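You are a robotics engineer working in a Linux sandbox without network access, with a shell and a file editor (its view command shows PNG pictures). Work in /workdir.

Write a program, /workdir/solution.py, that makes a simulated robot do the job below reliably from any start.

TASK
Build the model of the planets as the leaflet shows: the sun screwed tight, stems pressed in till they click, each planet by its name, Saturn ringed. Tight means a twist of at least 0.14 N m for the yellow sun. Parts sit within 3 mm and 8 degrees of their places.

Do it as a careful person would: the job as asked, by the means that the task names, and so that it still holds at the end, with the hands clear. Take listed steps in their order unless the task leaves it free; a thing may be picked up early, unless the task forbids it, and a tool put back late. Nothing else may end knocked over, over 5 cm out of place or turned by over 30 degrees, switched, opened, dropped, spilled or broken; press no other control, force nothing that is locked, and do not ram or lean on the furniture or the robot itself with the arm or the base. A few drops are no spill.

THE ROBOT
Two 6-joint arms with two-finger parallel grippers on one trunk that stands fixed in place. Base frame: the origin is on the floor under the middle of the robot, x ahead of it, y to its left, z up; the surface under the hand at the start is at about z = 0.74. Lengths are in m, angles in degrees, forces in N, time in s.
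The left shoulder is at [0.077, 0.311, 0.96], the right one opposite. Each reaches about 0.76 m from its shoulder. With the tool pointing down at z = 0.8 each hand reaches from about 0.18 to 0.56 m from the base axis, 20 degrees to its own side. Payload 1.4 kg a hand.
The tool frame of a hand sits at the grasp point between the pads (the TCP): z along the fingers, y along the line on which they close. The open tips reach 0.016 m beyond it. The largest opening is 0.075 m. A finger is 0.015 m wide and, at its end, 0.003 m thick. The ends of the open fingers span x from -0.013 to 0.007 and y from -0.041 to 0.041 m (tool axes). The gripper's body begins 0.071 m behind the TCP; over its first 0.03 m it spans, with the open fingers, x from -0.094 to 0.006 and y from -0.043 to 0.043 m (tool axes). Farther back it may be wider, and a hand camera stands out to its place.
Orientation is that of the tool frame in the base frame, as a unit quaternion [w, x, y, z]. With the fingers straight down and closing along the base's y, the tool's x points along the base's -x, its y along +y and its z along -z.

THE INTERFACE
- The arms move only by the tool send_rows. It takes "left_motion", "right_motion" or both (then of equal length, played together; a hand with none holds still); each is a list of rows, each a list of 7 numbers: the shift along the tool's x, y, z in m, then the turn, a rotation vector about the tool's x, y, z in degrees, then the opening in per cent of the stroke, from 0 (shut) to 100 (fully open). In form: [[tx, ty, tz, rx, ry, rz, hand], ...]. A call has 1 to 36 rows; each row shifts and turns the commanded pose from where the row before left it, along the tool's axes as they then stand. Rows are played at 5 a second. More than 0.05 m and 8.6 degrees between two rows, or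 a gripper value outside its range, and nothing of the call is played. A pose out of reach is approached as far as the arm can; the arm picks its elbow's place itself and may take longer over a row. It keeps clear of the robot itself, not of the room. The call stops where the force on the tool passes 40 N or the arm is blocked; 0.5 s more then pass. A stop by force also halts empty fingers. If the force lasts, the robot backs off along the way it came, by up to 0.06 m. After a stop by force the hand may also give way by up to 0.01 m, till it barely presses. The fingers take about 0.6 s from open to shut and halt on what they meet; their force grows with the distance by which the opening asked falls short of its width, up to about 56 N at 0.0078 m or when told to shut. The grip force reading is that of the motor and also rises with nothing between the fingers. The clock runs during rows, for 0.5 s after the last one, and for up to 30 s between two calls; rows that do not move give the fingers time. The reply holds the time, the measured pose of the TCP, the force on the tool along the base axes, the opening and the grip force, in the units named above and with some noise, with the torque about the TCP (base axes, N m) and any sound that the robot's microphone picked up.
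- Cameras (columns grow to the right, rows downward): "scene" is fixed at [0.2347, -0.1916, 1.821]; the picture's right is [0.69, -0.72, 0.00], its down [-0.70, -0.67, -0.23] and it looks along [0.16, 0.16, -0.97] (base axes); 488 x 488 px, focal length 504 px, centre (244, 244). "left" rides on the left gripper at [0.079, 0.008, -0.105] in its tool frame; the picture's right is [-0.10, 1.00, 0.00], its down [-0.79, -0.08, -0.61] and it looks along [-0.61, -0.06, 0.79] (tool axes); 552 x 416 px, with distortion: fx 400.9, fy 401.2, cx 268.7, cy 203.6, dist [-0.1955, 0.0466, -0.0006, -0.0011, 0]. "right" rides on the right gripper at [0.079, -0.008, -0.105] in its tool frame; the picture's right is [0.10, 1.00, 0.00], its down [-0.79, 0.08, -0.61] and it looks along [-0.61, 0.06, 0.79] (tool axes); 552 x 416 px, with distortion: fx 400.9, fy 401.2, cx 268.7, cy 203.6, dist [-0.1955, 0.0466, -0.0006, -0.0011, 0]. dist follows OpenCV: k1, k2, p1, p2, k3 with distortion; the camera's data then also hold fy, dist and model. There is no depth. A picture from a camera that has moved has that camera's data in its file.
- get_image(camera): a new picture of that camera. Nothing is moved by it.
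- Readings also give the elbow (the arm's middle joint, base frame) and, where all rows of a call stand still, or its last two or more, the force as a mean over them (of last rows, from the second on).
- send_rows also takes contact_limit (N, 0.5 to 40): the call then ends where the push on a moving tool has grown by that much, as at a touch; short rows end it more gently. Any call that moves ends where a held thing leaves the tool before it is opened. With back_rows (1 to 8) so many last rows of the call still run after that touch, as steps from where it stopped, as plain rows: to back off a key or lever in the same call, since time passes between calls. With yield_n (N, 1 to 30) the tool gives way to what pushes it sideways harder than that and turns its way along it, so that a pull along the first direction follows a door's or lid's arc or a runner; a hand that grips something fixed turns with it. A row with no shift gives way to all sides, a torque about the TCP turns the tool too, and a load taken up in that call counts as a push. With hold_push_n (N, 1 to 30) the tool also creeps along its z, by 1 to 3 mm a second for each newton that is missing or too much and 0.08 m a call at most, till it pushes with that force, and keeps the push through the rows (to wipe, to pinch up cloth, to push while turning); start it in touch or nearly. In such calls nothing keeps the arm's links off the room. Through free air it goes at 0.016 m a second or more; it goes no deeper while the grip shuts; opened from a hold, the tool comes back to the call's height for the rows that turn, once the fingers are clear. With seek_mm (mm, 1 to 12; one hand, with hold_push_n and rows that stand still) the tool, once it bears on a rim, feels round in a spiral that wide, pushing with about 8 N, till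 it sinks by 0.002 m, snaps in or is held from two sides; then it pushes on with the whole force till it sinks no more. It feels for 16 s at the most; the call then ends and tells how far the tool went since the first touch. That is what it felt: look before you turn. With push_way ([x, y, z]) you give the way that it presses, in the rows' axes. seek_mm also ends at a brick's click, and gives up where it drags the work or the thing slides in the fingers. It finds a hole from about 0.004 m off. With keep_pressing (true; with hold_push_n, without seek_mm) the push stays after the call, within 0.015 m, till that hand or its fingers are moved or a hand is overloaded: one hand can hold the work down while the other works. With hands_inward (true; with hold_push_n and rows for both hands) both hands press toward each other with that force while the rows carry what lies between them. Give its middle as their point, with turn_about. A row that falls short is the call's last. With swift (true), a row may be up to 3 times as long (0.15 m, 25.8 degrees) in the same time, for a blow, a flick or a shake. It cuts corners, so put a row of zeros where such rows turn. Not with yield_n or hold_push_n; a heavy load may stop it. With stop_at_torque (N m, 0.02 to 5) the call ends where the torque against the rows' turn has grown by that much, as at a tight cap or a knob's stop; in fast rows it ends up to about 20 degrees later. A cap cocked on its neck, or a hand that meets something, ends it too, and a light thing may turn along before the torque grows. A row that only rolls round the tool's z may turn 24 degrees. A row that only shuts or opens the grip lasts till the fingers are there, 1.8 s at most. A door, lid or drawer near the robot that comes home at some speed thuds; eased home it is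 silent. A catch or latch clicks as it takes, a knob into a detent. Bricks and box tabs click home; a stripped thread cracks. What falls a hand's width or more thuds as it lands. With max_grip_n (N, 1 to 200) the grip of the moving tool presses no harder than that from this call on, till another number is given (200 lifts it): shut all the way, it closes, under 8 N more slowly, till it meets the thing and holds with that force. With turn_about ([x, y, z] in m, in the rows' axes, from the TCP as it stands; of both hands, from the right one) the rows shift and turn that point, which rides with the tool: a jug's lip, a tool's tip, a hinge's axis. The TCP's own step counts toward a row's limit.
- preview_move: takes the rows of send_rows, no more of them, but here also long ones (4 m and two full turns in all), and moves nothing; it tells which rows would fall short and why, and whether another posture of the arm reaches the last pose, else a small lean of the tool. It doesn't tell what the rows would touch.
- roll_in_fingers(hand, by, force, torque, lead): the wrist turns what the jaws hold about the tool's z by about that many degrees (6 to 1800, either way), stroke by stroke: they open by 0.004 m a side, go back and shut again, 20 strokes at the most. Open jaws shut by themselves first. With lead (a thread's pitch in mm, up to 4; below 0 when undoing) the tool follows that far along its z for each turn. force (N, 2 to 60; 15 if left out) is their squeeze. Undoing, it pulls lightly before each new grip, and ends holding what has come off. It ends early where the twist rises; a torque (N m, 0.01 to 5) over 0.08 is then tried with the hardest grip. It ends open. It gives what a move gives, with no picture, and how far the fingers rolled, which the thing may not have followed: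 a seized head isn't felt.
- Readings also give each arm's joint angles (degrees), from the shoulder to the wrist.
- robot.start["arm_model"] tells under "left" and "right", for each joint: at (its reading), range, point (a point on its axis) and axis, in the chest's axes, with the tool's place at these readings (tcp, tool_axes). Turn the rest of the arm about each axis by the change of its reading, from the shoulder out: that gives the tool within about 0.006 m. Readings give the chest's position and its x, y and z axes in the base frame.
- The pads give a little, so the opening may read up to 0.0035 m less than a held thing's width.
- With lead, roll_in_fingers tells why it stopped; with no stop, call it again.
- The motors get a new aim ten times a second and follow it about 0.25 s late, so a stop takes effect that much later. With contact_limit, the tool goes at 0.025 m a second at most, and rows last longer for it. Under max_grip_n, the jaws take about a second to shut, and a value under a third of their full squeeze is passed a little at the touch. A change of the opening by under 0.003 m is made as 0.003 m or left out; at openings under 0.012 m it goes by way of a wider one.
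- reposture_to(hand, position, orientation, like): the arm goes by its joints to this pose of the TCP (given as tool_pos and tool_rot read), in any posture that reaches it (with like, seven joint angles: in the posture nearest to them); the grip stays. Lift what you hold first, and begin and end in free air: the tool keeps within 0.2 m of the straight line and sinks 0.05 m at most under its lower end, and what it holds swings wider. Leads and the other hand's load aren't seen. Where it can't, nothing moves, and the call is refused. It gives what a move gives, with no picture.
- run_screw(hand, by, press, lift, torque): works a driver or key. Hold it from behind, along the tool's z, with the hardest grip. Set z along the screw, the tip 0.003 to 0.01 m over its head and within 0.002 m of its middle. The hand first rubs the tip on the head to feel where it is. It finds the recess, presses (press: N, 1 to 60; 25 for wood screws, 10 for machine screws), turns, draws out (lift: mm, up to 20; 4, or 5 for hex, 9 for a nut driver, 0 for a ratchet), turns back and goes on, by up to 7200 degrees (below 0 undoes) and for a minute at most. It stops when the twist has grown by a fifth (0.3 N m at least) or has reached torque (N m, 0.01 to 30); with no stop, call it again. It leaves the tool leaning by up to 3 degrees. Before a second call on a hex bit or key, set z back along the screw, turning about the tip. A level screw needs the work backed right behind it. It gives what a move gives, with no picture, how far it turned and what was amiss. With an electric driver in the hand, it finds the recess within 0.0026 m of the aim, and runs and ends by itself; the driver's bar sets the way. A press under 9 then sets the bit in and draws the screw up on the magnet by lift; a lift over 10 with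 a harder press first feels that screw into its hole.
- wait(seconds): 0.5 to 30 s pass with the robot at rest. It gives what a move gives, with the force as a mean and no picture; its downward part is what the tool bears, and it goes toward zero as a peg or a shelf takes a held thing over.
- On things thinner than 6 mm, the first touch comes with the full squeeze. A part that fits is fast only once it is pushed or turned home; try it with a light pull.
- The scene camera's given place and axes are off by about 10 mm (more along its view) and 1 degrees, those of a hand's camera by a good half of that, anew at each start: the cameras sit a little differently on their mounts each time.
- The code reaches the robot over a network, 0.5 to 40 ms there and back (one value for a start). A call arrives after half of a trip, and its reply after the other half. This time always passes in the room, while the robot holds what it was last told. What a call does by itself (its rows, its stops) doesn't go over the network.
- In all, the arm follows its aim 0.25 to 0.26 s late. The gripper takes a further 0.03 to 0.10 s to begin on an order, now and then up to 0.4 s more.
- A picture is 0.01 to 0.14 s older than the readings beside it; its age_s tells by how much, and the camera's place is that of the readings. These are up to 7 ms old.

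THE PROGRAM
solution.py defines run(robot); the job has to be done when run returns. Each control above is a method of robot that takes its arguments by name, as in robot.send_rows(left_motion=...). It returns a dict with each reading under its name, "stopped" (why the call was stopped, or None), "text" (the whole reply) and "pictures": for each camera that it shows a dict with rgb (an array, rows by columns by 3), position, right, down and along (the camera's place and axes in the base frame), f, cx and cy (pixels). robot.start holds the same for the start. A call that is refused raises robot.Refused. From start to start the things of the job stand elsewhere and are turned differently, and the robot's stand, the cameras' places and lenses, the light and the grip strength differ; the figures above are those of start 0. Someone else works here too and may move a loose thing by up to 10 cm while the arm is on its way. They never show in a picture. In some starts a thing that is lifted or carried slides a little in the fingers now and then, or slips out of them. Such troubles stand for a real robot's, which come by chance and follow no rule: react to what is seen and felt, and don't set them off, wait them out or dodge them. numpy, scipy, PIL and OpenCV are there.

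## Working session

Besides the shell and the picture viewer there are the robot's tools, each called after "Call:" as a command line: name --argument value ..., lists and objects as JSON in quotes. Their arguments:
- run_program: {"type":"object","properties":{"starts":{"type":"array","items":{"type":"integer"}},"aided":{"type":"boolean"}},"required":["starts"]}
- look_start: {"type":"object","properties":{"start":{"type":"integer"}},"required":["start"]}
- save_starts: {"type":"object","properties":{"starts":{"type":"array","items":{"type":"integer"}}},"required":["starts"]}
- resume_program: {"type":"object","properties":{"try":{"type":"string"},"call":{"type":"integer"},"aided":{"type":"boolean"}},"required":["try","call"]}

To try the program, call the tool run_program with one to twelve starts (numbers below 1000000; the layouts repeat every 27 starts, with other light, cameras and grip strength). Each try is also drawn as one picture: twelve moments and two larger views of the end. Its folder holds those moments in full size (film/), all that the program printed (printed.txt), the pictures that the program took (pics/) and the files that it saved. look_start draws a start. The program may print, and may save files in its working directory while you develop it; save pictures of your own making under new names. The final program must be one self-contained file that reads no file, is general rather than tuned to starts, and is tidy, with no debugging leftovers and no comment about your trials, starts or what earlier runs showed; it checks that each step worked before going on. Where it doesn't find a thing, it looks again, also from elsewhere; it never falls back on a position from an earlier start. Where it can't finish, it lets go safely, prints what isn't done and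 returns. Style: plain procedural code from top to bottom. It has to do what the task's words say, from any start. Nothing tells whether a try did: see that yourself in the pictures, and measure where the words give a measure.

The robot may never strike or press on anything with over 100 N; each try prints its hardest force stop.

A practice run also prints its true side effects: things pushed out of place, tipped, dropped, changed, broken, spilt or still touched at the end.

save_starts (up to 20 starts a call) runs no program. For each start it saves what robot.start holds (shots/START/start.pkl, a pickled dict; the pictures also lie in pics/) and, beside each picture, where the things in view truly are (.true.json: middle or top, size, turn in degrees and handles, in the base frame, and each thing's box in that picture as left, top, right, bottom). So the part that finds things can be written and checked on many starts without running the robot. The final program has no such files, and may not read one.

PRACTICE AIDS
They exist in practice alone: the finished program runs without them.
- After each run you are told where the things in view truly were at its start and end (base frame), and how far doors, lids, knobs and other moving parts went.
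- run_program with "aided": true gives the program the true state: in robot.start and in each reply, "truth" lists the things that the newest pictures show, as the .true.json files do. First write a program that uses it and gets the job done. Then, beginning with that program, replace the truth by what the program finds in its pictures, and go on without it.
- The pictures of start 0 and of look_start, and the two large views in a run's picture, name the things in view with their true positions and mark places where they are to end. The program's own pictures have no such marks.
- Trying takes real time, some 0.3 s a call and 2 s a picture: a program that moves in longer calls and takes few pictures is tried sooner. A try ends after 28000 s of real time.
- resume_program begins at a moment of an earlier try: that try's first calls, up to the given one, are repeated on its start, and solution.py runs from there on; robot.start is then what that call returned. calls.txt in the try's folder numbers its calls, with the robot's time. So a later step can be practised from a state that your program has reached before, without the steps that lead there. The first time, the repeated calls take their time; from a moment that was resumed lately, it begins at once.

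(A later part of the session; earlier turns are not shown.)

View /workdir/tmp/m0.png

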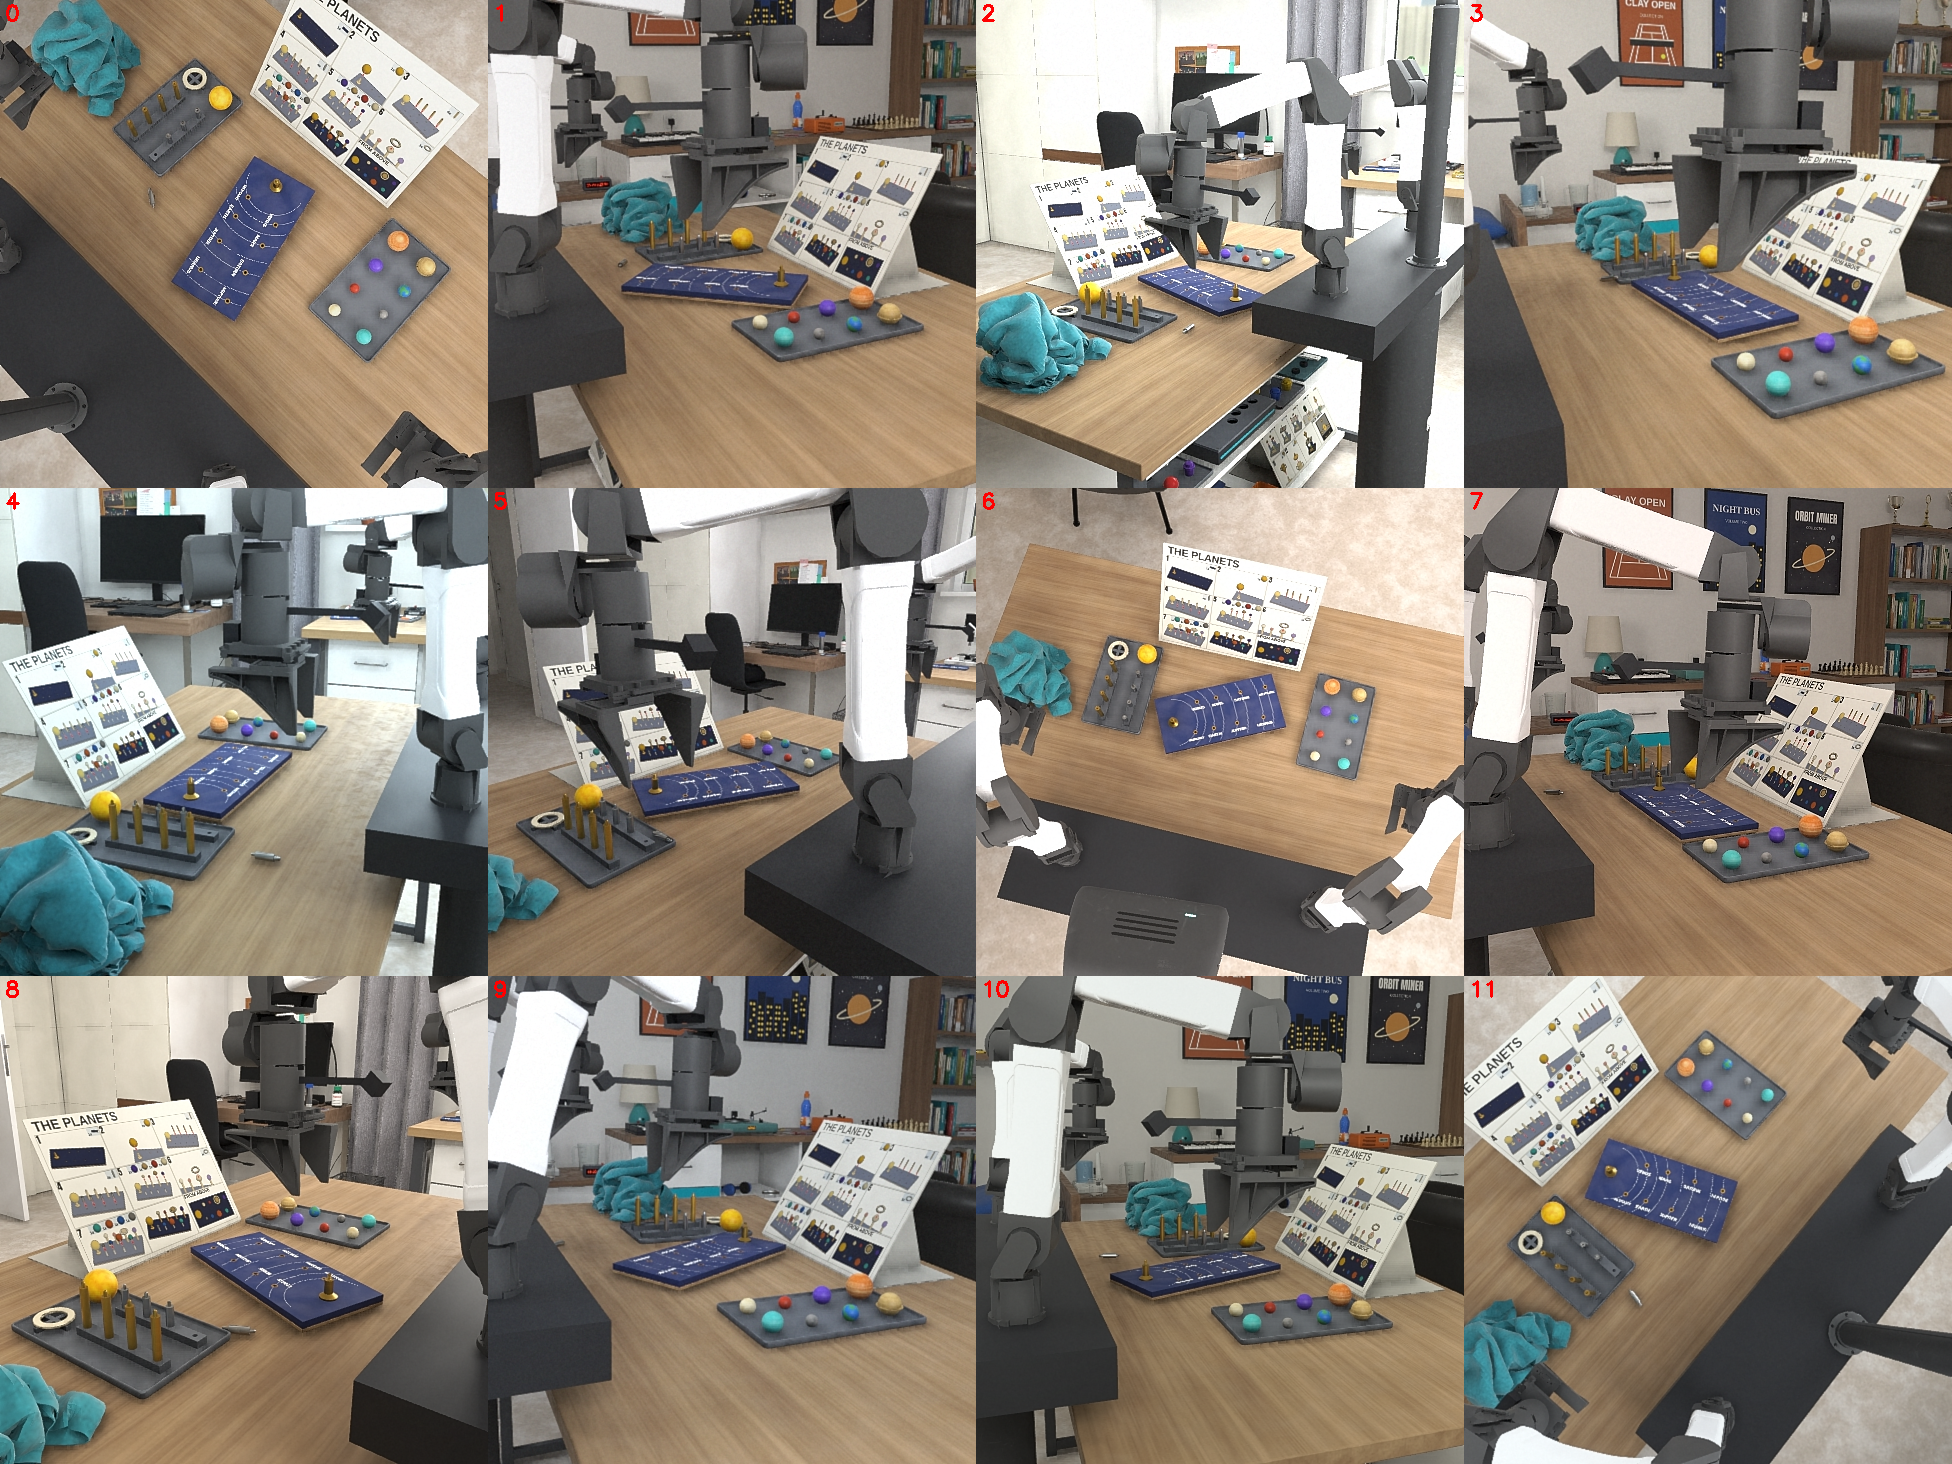

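View /workdir/tmp/m12.png

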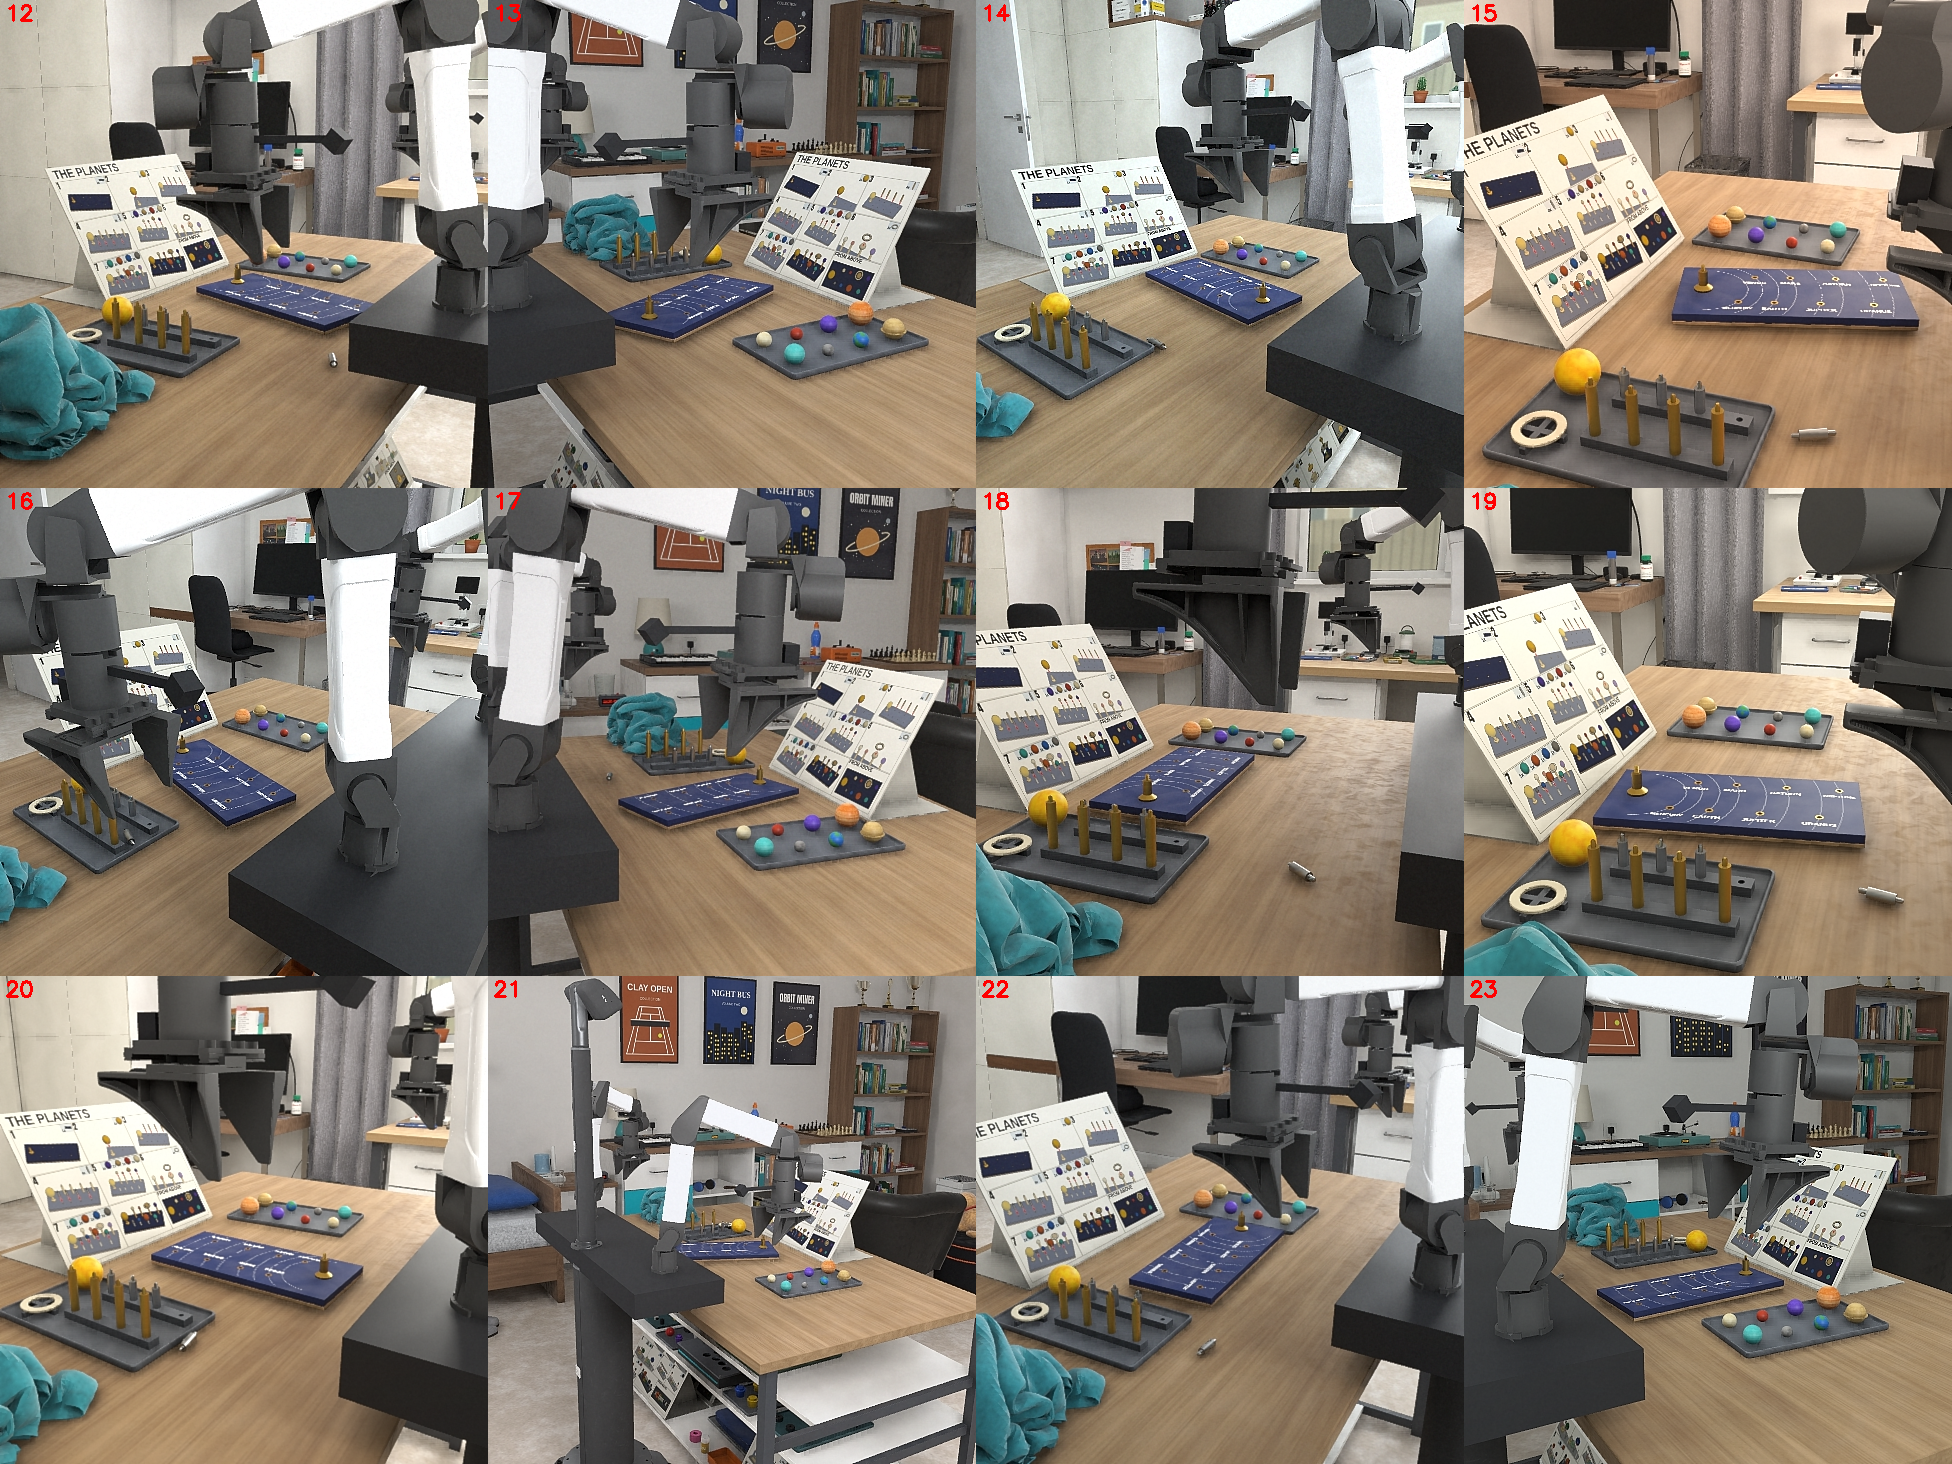

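```bash
cd /workdir; cat > tmp/tab.py <<'E'
import json,glob
names=set()
for s in range(0,29):
    T={}
    for f in glob.glob(f'shots/{s}/pics/*.true.json'):
        for t in json.load(open(f))['things']:
            T[(t['name'],tuple(t['centre']))]=t
            names.add((t['name'],tuple(t['size'])))
    out=f'{s:2d} '
    for (n,c),t in sorted(T.items()):
        if n=='planet board': out+=f"B{c[:2]} {t['yaw']} "
    for (n,c),t in sorted(T.items()):
        if 'stem' in n and t['tilt']>10: out+=f"L{c[:2]} {t['yaw']} "
    for (n,c),t in sorted(T.items()):
        if n in('planet ring','orange planet','yellow sun','cream planet'): out+=f"{n[:6]}{c[:2]} {t['yaw']} "
    print(out)
print(names)
E
python3 tmp/tab.py
```

```text
 0 B(0.437, 0.004) -168.0 L(0.358, 0.221) 57.0 cream (0.451, -0.245) -90.0 orange(0.656, -0.246) -90.0 planet(0.635, 0.358) -92.0 
 1 B(0.465, -0.035) 137.0 L(0.347, 0.221) -128.0 cream (0.44, -0.27) -90.0 orange(0.645, -0.27) -90.0 planet(0.634, 0.289) -89.0 
 2 B(0.457, 0.165) -19.0 L(0.346, 0.383) 96.0 cream (0.431, -0.126) -90.0 orange(0.636, -0.125) -90.0 planet(0.632, 0.46) -90.0 
 3 B(0.515, 0.083) -84.0 L(0.391, 0.317) 156.0 cream (0.447, -0.197) -89.0 orange(0.652, -0.193) -89.0 planet(0.632, 0.41) -90.0 
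 4 B(0.51, 0.087) -94.0 L(0.329, 0.355) 180.0 cream (0.432, -0.189) -90.0 orange(0.637, -0.188) -90.0 planet(0.632, 0.41) -90.0 
 5 B(0.518, 0.134) -116.0 L(0.435, 0.346) 94.0 cream (0.44, -0.12) -90.0 orange(0.645, -0.12) -90.0 planet(0.632, 0.46) -90.0 
 6 B(0.516, 0.033) -64.0 cream (0.457, -0.248) -93.0 orange(0.662, -0.257) -93.0 planet(0.632, 0.36) -90.0 
 7 B(0.493, 0.069) -89.0 L(0.283, 0.321) -36.0 cream (0.44, -0.17) -90.0 orange(0.645, -0.17) -90.0 planet(0.632, 0.41) -90.0 
 8 B(0.462, 0.083) -21.0 L(0.408, 0.268) -65.0 cream (0.44, -0.17) -90.0 orange(0.645, -0.17) -90.0 planet(0.632, 0.41) -90.0 
 9 B(0.485, 0.111) -150.0 L(0.239, 0.317) -136.0 cream (0.437, -0.181) -89.0 orange(0.642, -0.179) -89.0 planet(0.632, 0.41) -90.0 
10 B(0.443, 0.191) 21.0 L(0.288, 0.414) 173.0 cream (0.435, -0.075) -90.0 orange(0.64, -0.076) -90.0 planet(0.633, 0.501) -89.0 
11 B(0.48, 0.01) -159.0 L(0.356, 0.245) 169.0 cream (0.44, -0.27) -90.0 orange(0.645, -0.27) -90.0 planet(0.632, 0.31) -90.0 
12 B(0.439, 0.068) 163.0 L(0.24, 0.297) 119.0 cream (0.433, -0.18) -92.0 orange(0.638, -0.187) -92.0 planet(0.632, 0.41) -90.0 
13 B(0.441, -0.134) 26.0 cream (0.44, -0.37) -90.0 orange(0.645, -0.37) -90.0 planet(0.632, 0.228) -88.0 
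14 B(0.481, 0.121) -10.0 L(0.417, 0.374) -5.0 cream (0.426, -0.081) -91.0 orange(0.631, -0.084) -91.0 planet(0.632, 0.51) -90.0 
15 B(0.451, 0.116) -165.0 L(0.358, 0.415) -155.0 cream (0.433, -0.086) -94.0 orange(0.638, -0.099) -94.0 planet(0.632, 0.51) -90.0 
16 B(0.48, 0.123) 165.0 L(0.438, 0.371) 120.0 cream (0.44, -0.17) -90.0 orange(0.645, -0.17) -90.0 planet(0.632, 0.41) -90.0 
17 B(0.468, 0.049) -161.0 L(0.314, 0.292) 72.0 cream (0.44, -0.17) -90.0 orange(0.645, -0.17) -90.0 planet(0.632, 0.41) -90.0 
18 B(0.535, 0.032) -90.0 L(0.273, 0.283) 141.0 cream (0.436, -0.25) -92.0 orange(0.641, -0.256) -92.0 planet(0.632, 0.36) -90.0 
19 B(0.492, 0.139) -173.0 L(0.291, 0.3) -12.0 cream (0.436, -0.171) -90.0 orange(0.641, -0.171) -90.0 planet(0.632, 0.41) -90.0 
20 B(0.453, 0.096) -1.0 L(0.397, 0.361) -79.0 cream (0.425, -0.196) -87.0 orange(0.63, -0.184) -87.0 planet(0.636, 0.399) -91.0 
21 B(0.458, 0.071) 159.0 L(0.361, 0.284) 149.0 cream (0.436, -0.245) -93.0 orange(0.64, -0.257) -93.0 planet(0.632, 0.36) -90.0 yellow(0.635, 0.273) -90.0 
22 B(0.486, 0.172) 92.0 L(0.345, 0.451) 87.0 cream (0.44, -0.07) -90.0 orange(0.645, -0.07) -90.0 planet(0.632, 0.51) -90.0 
23 B(0.472, 0.03) -176.0 L(0.27, 0.26) -130.0 cream (0.437, -0.172) -94.0 orange(0.641, -0.185) -94.0 planet(0.633, 0.4) -89.0 
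24 B(0.501, 0.068) -94.0 L(0.32, 0.294) 93.0 cream (0.434, -0.178) -88.0 orange(0.639, -0.172) -88.0 planet(0.633, 0.426) -88.0 
25 B(0.49, 0.123) -176.0 L(0.316, 0.293) 170.0 cream (0.435, -0.173) -89.0 orange(0.64, -0.17) -89.0 planet(0.632, 0.41) -90.0 
26 B(0.446, 0.193) 151.0 L(0.403, 0.375) 124.0 cream (0.435, -0.083) -92.0 orange(0.64, -0.09) -92.0 planet(0.632, 0.51) -90.0 
27 B(0.437, 0.004) -168.0 L(0.358, 0.221) 57.0 cream (0.451, -0.245) -90.0 orange(0.656, -0.246) -90.0 planet(0.635, 0.358) -92.0 
28 B(0.465, -0.035) 137.0 L(0.347, 0.221) -128.0 cream (0.44, -0.27) -90.0 orange(0.645, -0.27) -90.0 planet(0.634, 0.289) -89.0 
{('beige planet', (0.042, 0.042, 0.035)), ('blue planet', (0.026, 0.026, 0.024)), ('red planet', (0.021, 0.021, 0.019)), ('orange planet', (0.044, 0.044, 0.043)), ('short silver stem', (0.012, 0.012, 0.048)), ('long gold stem', (0.012, 0.012, 0.078)), ('planet board', (0.34, 0.16, 0.061)), ('yellow sun', (0.054, 0.054, 0.052)), ('purple planet', (0.03, 0.03, 0.029)), ('grey planet', (0.019, 0.019, 0.017)), ('teal planet', (0.031, 0.031, 0.03)), ('planet ring', (0.058, 0.058, 0.004)), ('cream planet', (0.025, 0.025, 0.023))}
```

```bash
cd /workdir; mkdir -p dev
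cat > dev/kin.py <<'E'
import numpy as np
from scipy.spatial.transform import Rotation as Rot
def q2R(q): return Rot.from_quat([q[1],q[2],q[3],q[0]]).as_matrix()
def R2q(R):
    x,y,z,w=Rot.from_matrix(R).as_quat(); return [float(w),float(x),float(y),float(z)]
def rv(v): return Rot.from_rotvec(np.asarray(v,float)).as_matrix()
def tool_R(heading,tilt,bank=0.):
    R0=np.diag([-1.,1,-1])
    return rv([0,0,np.radians(heading)])@rv([0,-np.radians(tilt),0])@rv([np.radians(bank),0,0])@R0
def fk(m,q):
    R=np.eye(3);t=np.zeros(3)
    for a,p,q0,qq in zip(m['axis'],m['point'],m['at'],q):
        a=np.array(a);p=np.array(p)
        Ri=rv(a*np.radians(qq-q0))
        t=t+R@(p-Ri@p);R=R@Ri
    return R@np.array(m['tcp'])+t+[0,0,0.96],R@np.array(m['tool_axes']).T
def ik(hand,p,R):
    s=1 if hand=='left' else -1
    z=R[:,2];x=R[:,0]
    P6=np.asarray(p)-0.044*x-0.166*z-np.array([0.06,0.3*s,0.96])
    th=np.arctan2(P6[1],P6[0]);u=np.array([np.cos(th),np.sin(th),0]);l=np.array([-u[1],u[0],0])
    side=np.arcsin(np.clip(z@l,-1,1));pit=np.arctan2(z@u,z[2])%(2*np.pi)
    r=P6@u-0.02-0.0738*np.sin(pit);h=P6[2]-0.0738*np.cos(pit)
    d=np.hypot(r,h);a,b=0.264,0.2522
    c=(d*d-a*a-b*b)/(2*a*b)
    if abs(c)>1: return None
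    e=np.arccos(c);q2=np.arctan2(r,h)-np.arctan2(b*np.sin(e),a+b*np.cos(e))
    q4=np.degrees(e)+13.76;q2=np.degrees(q2)
    q5=np.degrees(pit)-q2-q4
    n=np.cos(pit)*u-np.sin(pit)*np.array([0,0,1.])
    roll=np.arctan2(np.cross(n,x)@z,n@x)
    return np.array([-s*np.degrees(th),q2,0,q4,q5,90+s*np.degrees(side),-s*np.degrees(roll)])
LO=np.array([-148,-88,-1e3,16,-88,2,-118.]);HI=np.array([173,118,1e3,175,88,178,118.])
def margin(hand,p,R):
    q=ik(hand,p,R)
    if q is None: return -99
    return float(np.minimum(q-LO,HI-q).min())
E
cat > tmp/t.py <<'E'
import sys;sys.path.insert(0,'dev')
from kin import *
import pickle
np.set_printoptions(precision=4,suppress=True,linewidth=200)
for s in (0,1,5):
  d=pickle.load(open(f'shots/{s}/start.pkl','rb'))
  for h in('left','right'):
    m=d['arm_model'][h]
    print(d[h+'_joint angles'],ik(h,d[h+'_tool_pos'],q2R(d[h+'_tool_rot'])))
    q=[-20,40,0,60,50,70,45];p,R=fk(m,q);print(ik(h,p,R))
# reach table
for z in (0.76,0.82,0.88):
  print('z',z)
  for tilt in(-30,-20,-10,0,10,20,30,40,50):
    row=[]
    for hd in (0,30,60,75,90,100,110,120):
        rs=[r for r in np.arange(0.2,0.8,0.005) if margin('left',[0.06+r,0.3,z],tool_R(hd,tilt))>2]
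        row.append(f'{max(rs):.3f}' if rs else '  -  ')
    print(tilt,row)
E
python3 tmp/t.py
```

```text
[-33.1, 4.9, 0.0, 103.4, 71.5, 90.5, -33.1] [-33.1744   4.9165   0.     103.5339  71.3947  90.4464 -33.175 ]
[-19.9803  40.0362   0.      60.0408  49.9232  70.0044  45.0252]
[-32.9, 4.5, 0.0, 92.5, 82.5, 90.6, -32.7] [-32.9563   4.5655   0.      92.5213  82.3819  90.6118 -32.7299]
[-19.9897  40.0649   0.      59.9849  49.9439  70.0101  45.0041]
[-28.5, 5.6, 0.0, 102.8, 71.8, 90.6, -28.4] [-28.4722   5.6172   0.     102.8724  71.6954  90.6213 -28.3566]
[-20.0007  40.0962   0.      59.9463  49.959   70.002   45.007 ]
[-37.8, 4.2, 0.0, 94.7, 80.7, 90.4, -37.7] [-37.8812   4.2036   0.      94.76    80.5945  90.3823 -37.7681]
[-19.9759  40.0709   0.      59.9738  49.9539  70.0124  45.018 ]
[-44.9, 3.7, 0.0, 97.6, 78.1, 90.5, -44.9] [-44.9573   3.7401   0.      97.7138  78.0608  90.487  -44.8447]
[-19.9788  40.0506   0.      60.0137  49.9297  70.0072  45.0118]
[-21.7, 5.9, 0.0, 102.4, 71.3, 90.7, -21.6] [-21.7535   5.9516   0.     102.5148  71.2378  90.7456 -21.5262]
[-19.979   40.0696   0.      59.9786  49.9511  70.0143  45.0183]
z 0.76
-30 ['0.350', '0.370', '0.425', '0.470', '0.510', '0.540', '0.570', '0.595']
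-20 ['0.400', '0.415', '0.460', '0.490', '0.520', '0.540', '0.565', '0.585']
-10 ['0.445', '0.455', '0.485', '0.505', '0.525', '0.540', '0.555', '0.570']
0 ['0.490', '0.495', '0.510', '0.520', '0.530', '0.540', '0.545', '0.550']
10 ['0.530', '0.530', '0.530', '0.530', '0.530', '0.530', '0.530', '  -  ']
20 ['0.570', '0.565', '0.550', '0.540', '0.530', '0.525', '0.515', '  -  ']
30 ['0.615', '0.605', '0.570', '0.550', '0.525', '0.510', '  -  ', '  -  ']
40 ['0.655', '0.635', '0.590', '0.555', '0.520', '0.490', '  -  ', '  -  ']
50 ['0.690', '0.670', '0.605', '0.560', '0.505', '  -  ', '  -  ', '  -  ']
z 0.82
-30 ['0.325', '0.345', '0.410', '0.455', '0.505', '0.535', '0.565', '0.595']
-20 ['0.380', '0.395', '0.445', '0.480', '0.515', '0.535', '0.560', '0.580']
-10 ['0.435', '0.445', '0.475', '0.495', '0.520', '0.535', '0.550', '0.565']
0 ['0.480', '0.485', '0.500', '0.510', '0.520', '0.530', '0.535', '0.545']
10 ['0.520', '0.520', '0.520', '0.520', '0.525', '0.520', '0.520', '  -  ']
20 ['0.565', '0.560', '0.545', '0.535', '0.520', '0.510', '0.500', '  -  ']
30 ['0.605', '0.595', '0.565', '0.540', '0.515', '0.495', '  -  ', '  -  ']
40 ['0.650', '0.630', '0.580', '0.550', '0.510', '0.470', '  -  ', '  -  ']
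50 ['0.685', '0.665', '0.600', '0.550', '0.490', '  -  ', '  -  ', '  -  ']
z 0.88
-30 ['0.275', '0.300', '0.370', '0.425', '0.485', '0.525', '0.555', '0.585']
-20 ['0.340', '0.360', '0.415', '0.455', '0.495', '0.520', '0.545', '0.565']
-10 ['0.400', '0.415', '0.450', '0.475', '0.500', '0.515', '0.535', '0.550']
0 ['0.460', '0.465', '0.480', '0.490', '0.500', '0.510', '0.515', '0.525']
10 ['0.505', '0.505', '0.505', '0.505', '0.500', '0.500', '0.495', '  -  ']
20 ['0.550', '0.545', '0.525', '0.515', '0.500', '0.485', '0.470', '  -  ']
30 ['0.595', '0.580', '0.550', '0.525', '0.490', '0.465', '  -  ', '  -  ']
40 ['0.635', '0.620', '0.570', '0.535', '0.480', '0.430', '  -  ', '  -  ']
50 ['0.675', '0.655', '0.590', '0.540', '0.455', '  -  ', '  -  ', '  -  ']
```

```bash
cd /workdir; cat dev/kin.py > solution.py; cat >> solution.py <<'E'
import pickle,os,time
np.set_printoptions(precision=4,suppress=True,linewidth=200)
LOG=[]
def run(robot):
    print(os.getcwd(), os.path.exists('/workdir/dev/kin.py'))
    st={'r':robot.start}
    def pose(h):
        r=st['r'];return np.array(r[h+'_tool_pos']),q2R(r[h+'_tool_rot'])
    def move(h,p,R,g=100):
        p0,R0=pose(h);p=np.array(p)
        w=Rot.from_matrix(R0.T@R).as_rotvec()
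        n=int(max(np.linalg.norm(p-p0)/0.03,np.degrees(np.linalg.norm(w))/6,1))+1
        rows=[]
        for i in range(n):
            Ri=R0@rv(w*i/n)
            rows.append([*map(float,Ri.T@(p-p0)/n),*map(float,np.degrees(w)/n),g])
        t=time.time()
        r=robot.send_rows(**{h+'_motion':rows});st['r']=r
        p1,R1=pose(h)
        print('move',h,p,'err',p1-p,np.degrees(Rot.from_matrix(R1@R.T).as_rotvec()),r['stopped'],list(r['pictures']),r['t'],r[h+'_ft_force'],time.time()-t)
        return r
    def pic(h,name):
        t=time.time()
        r=robot.get_image(camera=h)
        print(name,list(r.keys()) if not LOG else '',time.time()-t)
        LOG.append((name,r))
    r=move('left',[0.45,0.1,0.98],tool_R(-10,20)); print(r['text'])
    pic('left','a')
    move('left',[0.62,0.05,0.96],tool_R(-10,35));pic('left','leaf1')
    move('left',[0.66,0.12,0.93],tool_R(-5,35));pic('left','leaf2')
    move('left',[0.64,0.0,0.92],tool_R(-15,40));pic('left','leaf3')
    move('left',[0.4,0.05,0.93],tool_R(-20,-10));pic('left','board')
    move('left',[0.45,0.32,0.90],tool_R(0,0));pic('left','stems')
    move('left',[0.56,0.32,0.88],tool_R(0,20));pic('left','sun')
    move('left',[0.32,0.22,0.82],tool_R(0,0));pic('left','loose')
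    move('left',[0.3,0.4,0.95],tool_R(0,0))
    move('right',[0.45,-0.28,0.88],tool_R(0,0));pic('right','planets')
    move('right',[0.57,-0.28,0.85],tool_R(0,25));pic('right','planets2')
    move('right',[0.57,-0.28,0.85],tool_R(0,25),0);pic('right','shut')
    pickle.dump(LOG,open('log.pkl','wb'))
E
```

```text
(no output)
```

Call:
run_program --starts '[0]'

```text
start 0: the program ran to its end; ended at 21 s after 23 calls; force stops 0; side effects: none; picture: runs/004_start0/film.png
truly, at the start (base frame, m): planet board middle [0.437, 0.004, 0.77], turned -168.0 degrees; grey planet middle [0.516, -0.325, 0.754], turned -90.0 degrees; cream planet middle [0.451, -0.245, 0.757], turned -90.0 degrees; blue planet middle [0.584, -0.326, 0.757], turned -90.0 degrees; red planet middle [0.516, -0.245, 0.755], turned -90.0 degrees; orange planet middle [0.656, -0.246, 0.766], turned -90.0 degrees; planet ring middle [0.635, 0.358, 0.755], turned -92.0 degrees; beige planet middle [0.656, -0.326, 0.762], turned -90.0 degrees; teal planet middle [0.451, -0.325, 0.76], turned -90.0 degrees; purple planet middle [0.584, -0.246, 0.759], turned -90.0 degrees; short silver stem middle [0.358, 0.221, 0.746], turned 57.0 degrees; long gold stem middle [0.437, 0.354, 0.786], turned -92.0 degrees; short silver stem middle [0.48, 0.283, 0.771], turned -92.0 degrees; long gold stem middle [0.482, 0.353, 0.786], turned -92.0 degrees; short silver stem middle [0.525, 0.282, 0.771], turned -92.0 degrees; long gold stem middle [0.527, 0.352, 0.786], turned -92.0 degrees
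truly, at the end (base frame, m): planet board middle [0.437, 0.004, 0.77], turned -168.0 degrees; cream planet middle [0.451, -0.245, 0.757], turned -90.0 degrees; blue planet middle [0.584, -0.326, 0.757], turned -90.0 degrees; red planet middle [0.516, -0.245, 0.755], turned -90.0 degrees; orange planet middle [0.656, -0.246, 0.766], turned -90.0 degrees; planet ring middle [0.635, 0.358, 0.755], turned -92.0 degrees; beige planet middle [0.656, -0.326, 0.762], turned -90.0 degrees; purple planet middle [0.584, -0.246, 0.759], turned -90.0 degrees; short silver stem middle [0.358, 0.221, 0.746], turned 57.0 degrees; long gold stem middle [0.437, 0.354, 0.786], turned -92.0 degrees; short silver stem middle [0.48, 0.283, 0.771], turned -92.0 degrees; long gold stem middle [0.482, 0.353, 0.786], turned -92.0 degrees; short silver stem middle [0.525, 0.282, 0.771], turned -92.0 degrees; long gold stem middle [0.527, 0.352, 0.786], turned -92.0 degrees; short silver stem middle [0.57, 0.28, 0.771], turned -92.0 degrees; long gold stem middle [0.572, 0.35, 0.786], turned -92.0 degrees
0.086, 0.981, -0.016]
left_ft_force: [-8.6, 6.5, -4.6]
left_ft_torque: [-0.04, -0.06, -0.08]
left_finger_gap: 0.075
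left_gripper_force: 0.0
left_joint angles: [27.6, 28.9, 0.0, 68.0, 63.6, 96.0, 16.5]
left_elbow: [0.191, 0.2319, 1.191]
right_tool_pos: [0.2616, -0.4611, 1.0126]
right_tool_rot: [0.001, 0.002, 1.0, -0.007]
right_ft_force: [-0.4, 0.0, -0.8]
right_ft_torque: [-0.02, -0.02, 0.01]
right_finger_gap: 0.075
right_gripper_force: 0.1
right_joint angles: [-32.9, 4.5, 0.0, 92.5, 82.5, 90.6, -32.7]
right_elbow: [0.0941, -0.322, 1.2229]
left joints allow a turn about the tool's z of: [140.0, -100.0]
chest position: [0.0001, -0.0002, 0.9599]
chest axes: [[1.0, 0.0, 0.0], [0.0, 1.0, 0.0], [0.0, 0.0, 1.0]]
a ['stopped', 'text', 'taken', 'pictures'] 0.847804069519043
move left [0.62 0.05 0.96] err [-0.0514  0.0112  0.0038] [ 0.6456  4.3311 -0.3865] None [] 5.0 [-4.7, 3.4, 0.6] 1.5357849597930908
leaf1  0.5947377681732178
move left [0.66 0.12 0.93] err [-0.078  -0.0455  0.0285] [ 0.3985  3.4165 -4.1881] None [] 5.8 [-2.3, 0.5, 0.4] 0.8226165771484375
leaf2  0.7153816223144531
move left [0.64 0.   0.92] err [-0.0542  0.0706  0.0365] [1.4733 7.564  5.6166] None [] 6.6 [-0.7, -0.1, 2.1] 0.8457379341125488
leaf3  0.6391186714172363
move left [0.4  0.05 0.93] err [0.1756 0.0202 0.0124] [ -9.6011 -37.9913   9.3648] None [] 7.3 [0.7, -1.2, -1.2] 0.7924988269805908
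board  0.5394594669342041
move left [0.45 0.32 0.9 ] err [ 0.0033 -0.0032  0.005 ] [-0.4583 -1.1459  0.    ] None [] 9.9 [3.9, -0.2, 1.9] 2.5611069202423096
stems  0.5650756359100342
move left [0.56 0.32 0.88] err [-0.0066  0.0011  0.0007] [ 0.0199  1.     -0.1129] None [] 11.3 [-12.3, -0.5, -1.9] 1.3801889419555664
sun  0.7262387275695801
move left [0.32 0.22 0.82] err [ 0.0034  0.0024 -0.0032] [ 0.2292 -0.3438 -0.2292] None [] 13.7 [6.1, -0.5, -0.7] 2.3399624824523926
loose  0.5259366035461426
move left [0.3  0.4  0.95] err [-0.002  -0.0039 -0.0011] [-0.1146 -0.3438  0.1146] None [] 15.9 [3.9, 1.6, 0.6] 2.2495481967926025
move right [ 0.45 -0.28  0.88] err [-0.0037 -0.0014  0.0018] [-0.1146  0.2292  0.    ] None [] 18.5 [-10.0, -1.7, -1.9] 2.6670169830322266
planets  0.7065155506134033
move right [ 0.57 -0.28  0.85] err [0.0026 0.0009 0.0028] [ 0.4724 -0.5425 -0.0127] None [] 20.1 [-8.3, -0.5, 0.2] 1.4479963779449463
planets2  0.6867337226867676
move right [ 0.57 -0.28  0.85] err [ 0.0001  0.0002 -0.0021] [ 0.0248  0.1785 -0.1118] None [] 21.1 [-3.4, 0.2, -0.9] 0.9030184745788574
shut  0.5743176937103271
```

```bash
cd /workdir; ls -R runs/004_start0 | head -60; head -20 runs/004_start0/printed.txt; cat runs/004_start0/calls.txt | cut -c1-200| head
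```

```text
runs/004_start0:
calls.txt
film
film.png
log.pkl
pics
printed.txt
solution.py

runs/004_start0/film:
00_0s.png
01_0s.png
02_6s.png
03_6s.png
04_6s.png
05_11s.png
06_11s.png
07_18s.png
08_18s.png
09_18s.png
10_21s.png
11_21s.png

runs/004_start0/pics:
000_left.json
000_left.png
000_right.json
000_right.png
000_scene.json
000_scene.png
002_left.json
002_left.png
004_left.json
004_left.png
007_left.json
007_left.png
009_left.json
009_left.png
011_left.json
011_left.png
013_left.json
013_left.png
016_left.json
016_left.png
018_left.json
018_left.png
022_right.json
022_right.png
024_right.json
024_right.png
026_right.json
026_right.png
/workdir/runs/004_start0 True
move left [0.45 0.1  0.98] err [0.0008 0.0012 0.0004] [-0.1236 -0.3315 -0.0314] None [] 3.4 [-8.6, 6.5, -4.6] 3.3047029972076416
t: 3.4
left_tool_pos: [0.4508, 0.1012, 0.9804]
left_tool_rot: [0.176, 0.086, 0.981, -0.016]
left_ft_force: [-8.6, 6.5, -4.6]
left_ft_torque: [-0.04, -0.06, -0.08]
left_finger_gap: 0.075
left_gripper_force: 0.0
left_joint angles: [27.6, 28.9, 0.0, 68.0, 63.6, 96.0, 16.5]
left_elbow: [0.191, 0.2319, 1.191]
right_tool_pos: [0.2616, -0.4611, 1.0126]
right_tool_rot: [0.001, 0.002, 1.0, -0.007]
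right_ft_force: [-0.4, 0.0, -0.8]
right_ft_torque: [-0.02, -0.02, 0.01]
right_finger_gap: 0.075
right_gripper_force: 0.1
right_joint angles: [-32.9, 4.5, 0.0, 92.5, 82.5, 90.6, -32.7]
right_elbow: [0.0941, -0.322, 1.2229]
left joints allow a turn about the tool's z of: [140.0, -100.0]
1 3.4 s send_rows
2 3.4 s get_image
3 5.0 s send_rows
4 5.0 s get_image
5 5.8 s send_rows
6 5.8 s get_image
7 6.6 s send_rows
8 6.6 s get_image
9 7.3 s send_rows
10 7.4 s get_image
```

```bash
cd /workdir; cat > dev/mont.py <<'E'
import sys,cv2,numpy as np
# usage: mont.py out cols scale rot files...
out,cols,sc,rot=sys.argv[1],int(sys.argv[2]),float(sys.argv[3]),int(sys.argv[4])
ims=[]
for f in sys.argv[5:]:
    im=cv2.imread(f)
    if rot: im=im[::-1,::-1].copy()
    im=cv2.resize(im,(int(552*sc),int(416*sc)),interpolation=cv2.INTER_CUBIC if sc>1 else cv2.INTER_AREA)
    cv2.putText(im,f.split('/')[-1][:-4],(3,14),0,0.45,(0,0,255),1)
    ims.append(im)
while len(ims)%cols: ims.append(np.zeros_like(ims[0]))
cv2.imwrite(out,np.vstack([np.hstack(ims[i:i+cols]) for i in range(0,len(ims),cols)]))
E
P=runs/004_start0/pics; python3 dev/mont.py tmp/a.png 3 1 1 $P/002_left.png $P/004_left.png $P/009_left.png $P/013_left.png $P/016_left.png $P/018_left.png $P/022_right.png $P/024_right.png $P/026_right.png
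```

```text
(no output)
```

View /workdir/tmp/a.png

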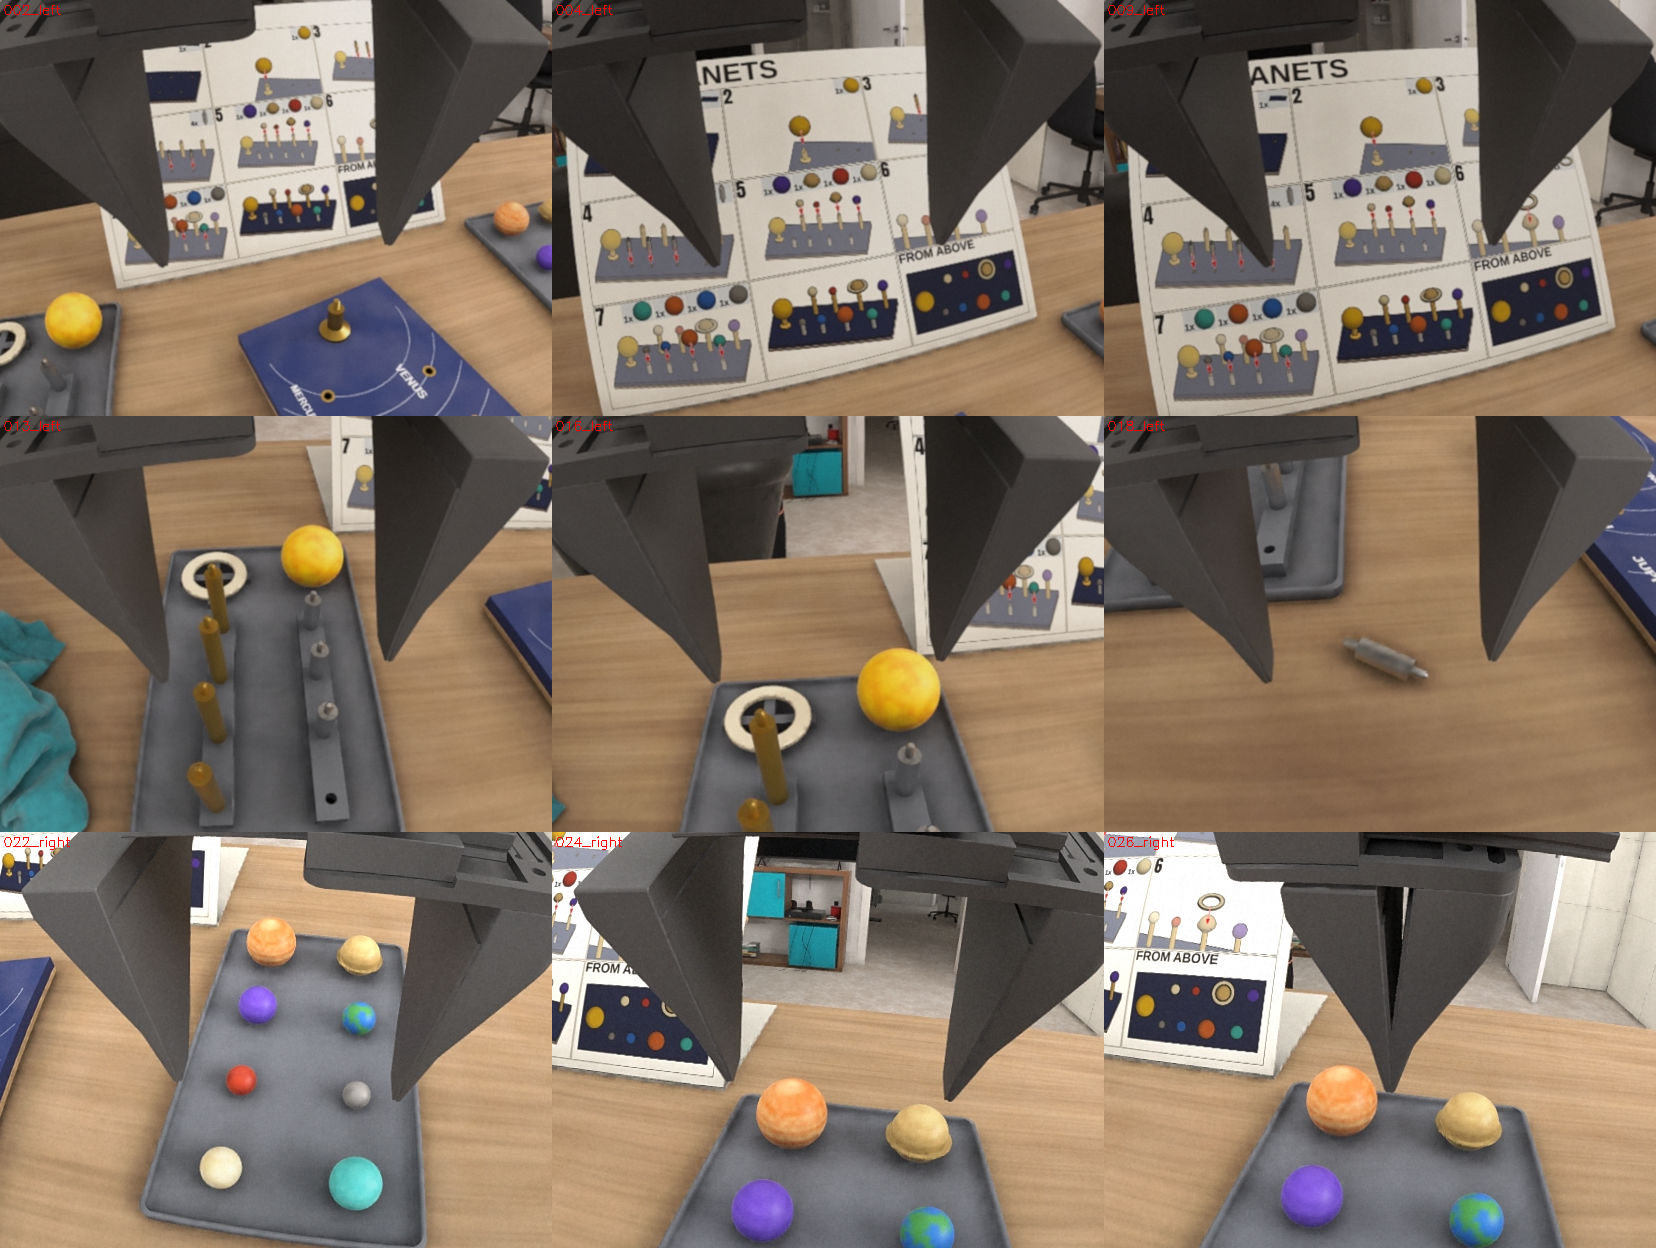

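```bash
cd /workdir; python3 -c "
import cv2,numpy as np
P='runs/004_start0/pics/'
a=cv2.imread(P+'009_left.png')[::-1,::-1][60:416,20:520]
a=cv2.resize(a,None,fx=2.4,fy=2.4,interpolation=cv2.INTER_CUBIC)
b=cv2.imread(P+'018_left.png')[::-1,::-1][200:285,225:335]
b=cv2.resize(b,(550,425),interpolation=cv2.INTER_CUBIC)
c=cv2.imread('shots/0/pics/000_scene.png')[0:210,240:488]
c=cv2.resize(c,(550,a.shape[0]-425),interpolation=cv2.INTER_CUBIC)
cv2.imwrite('tmp/a.png',np.hstack([a,np.vstack([b,c])]))"
```

```text
(no output)
```

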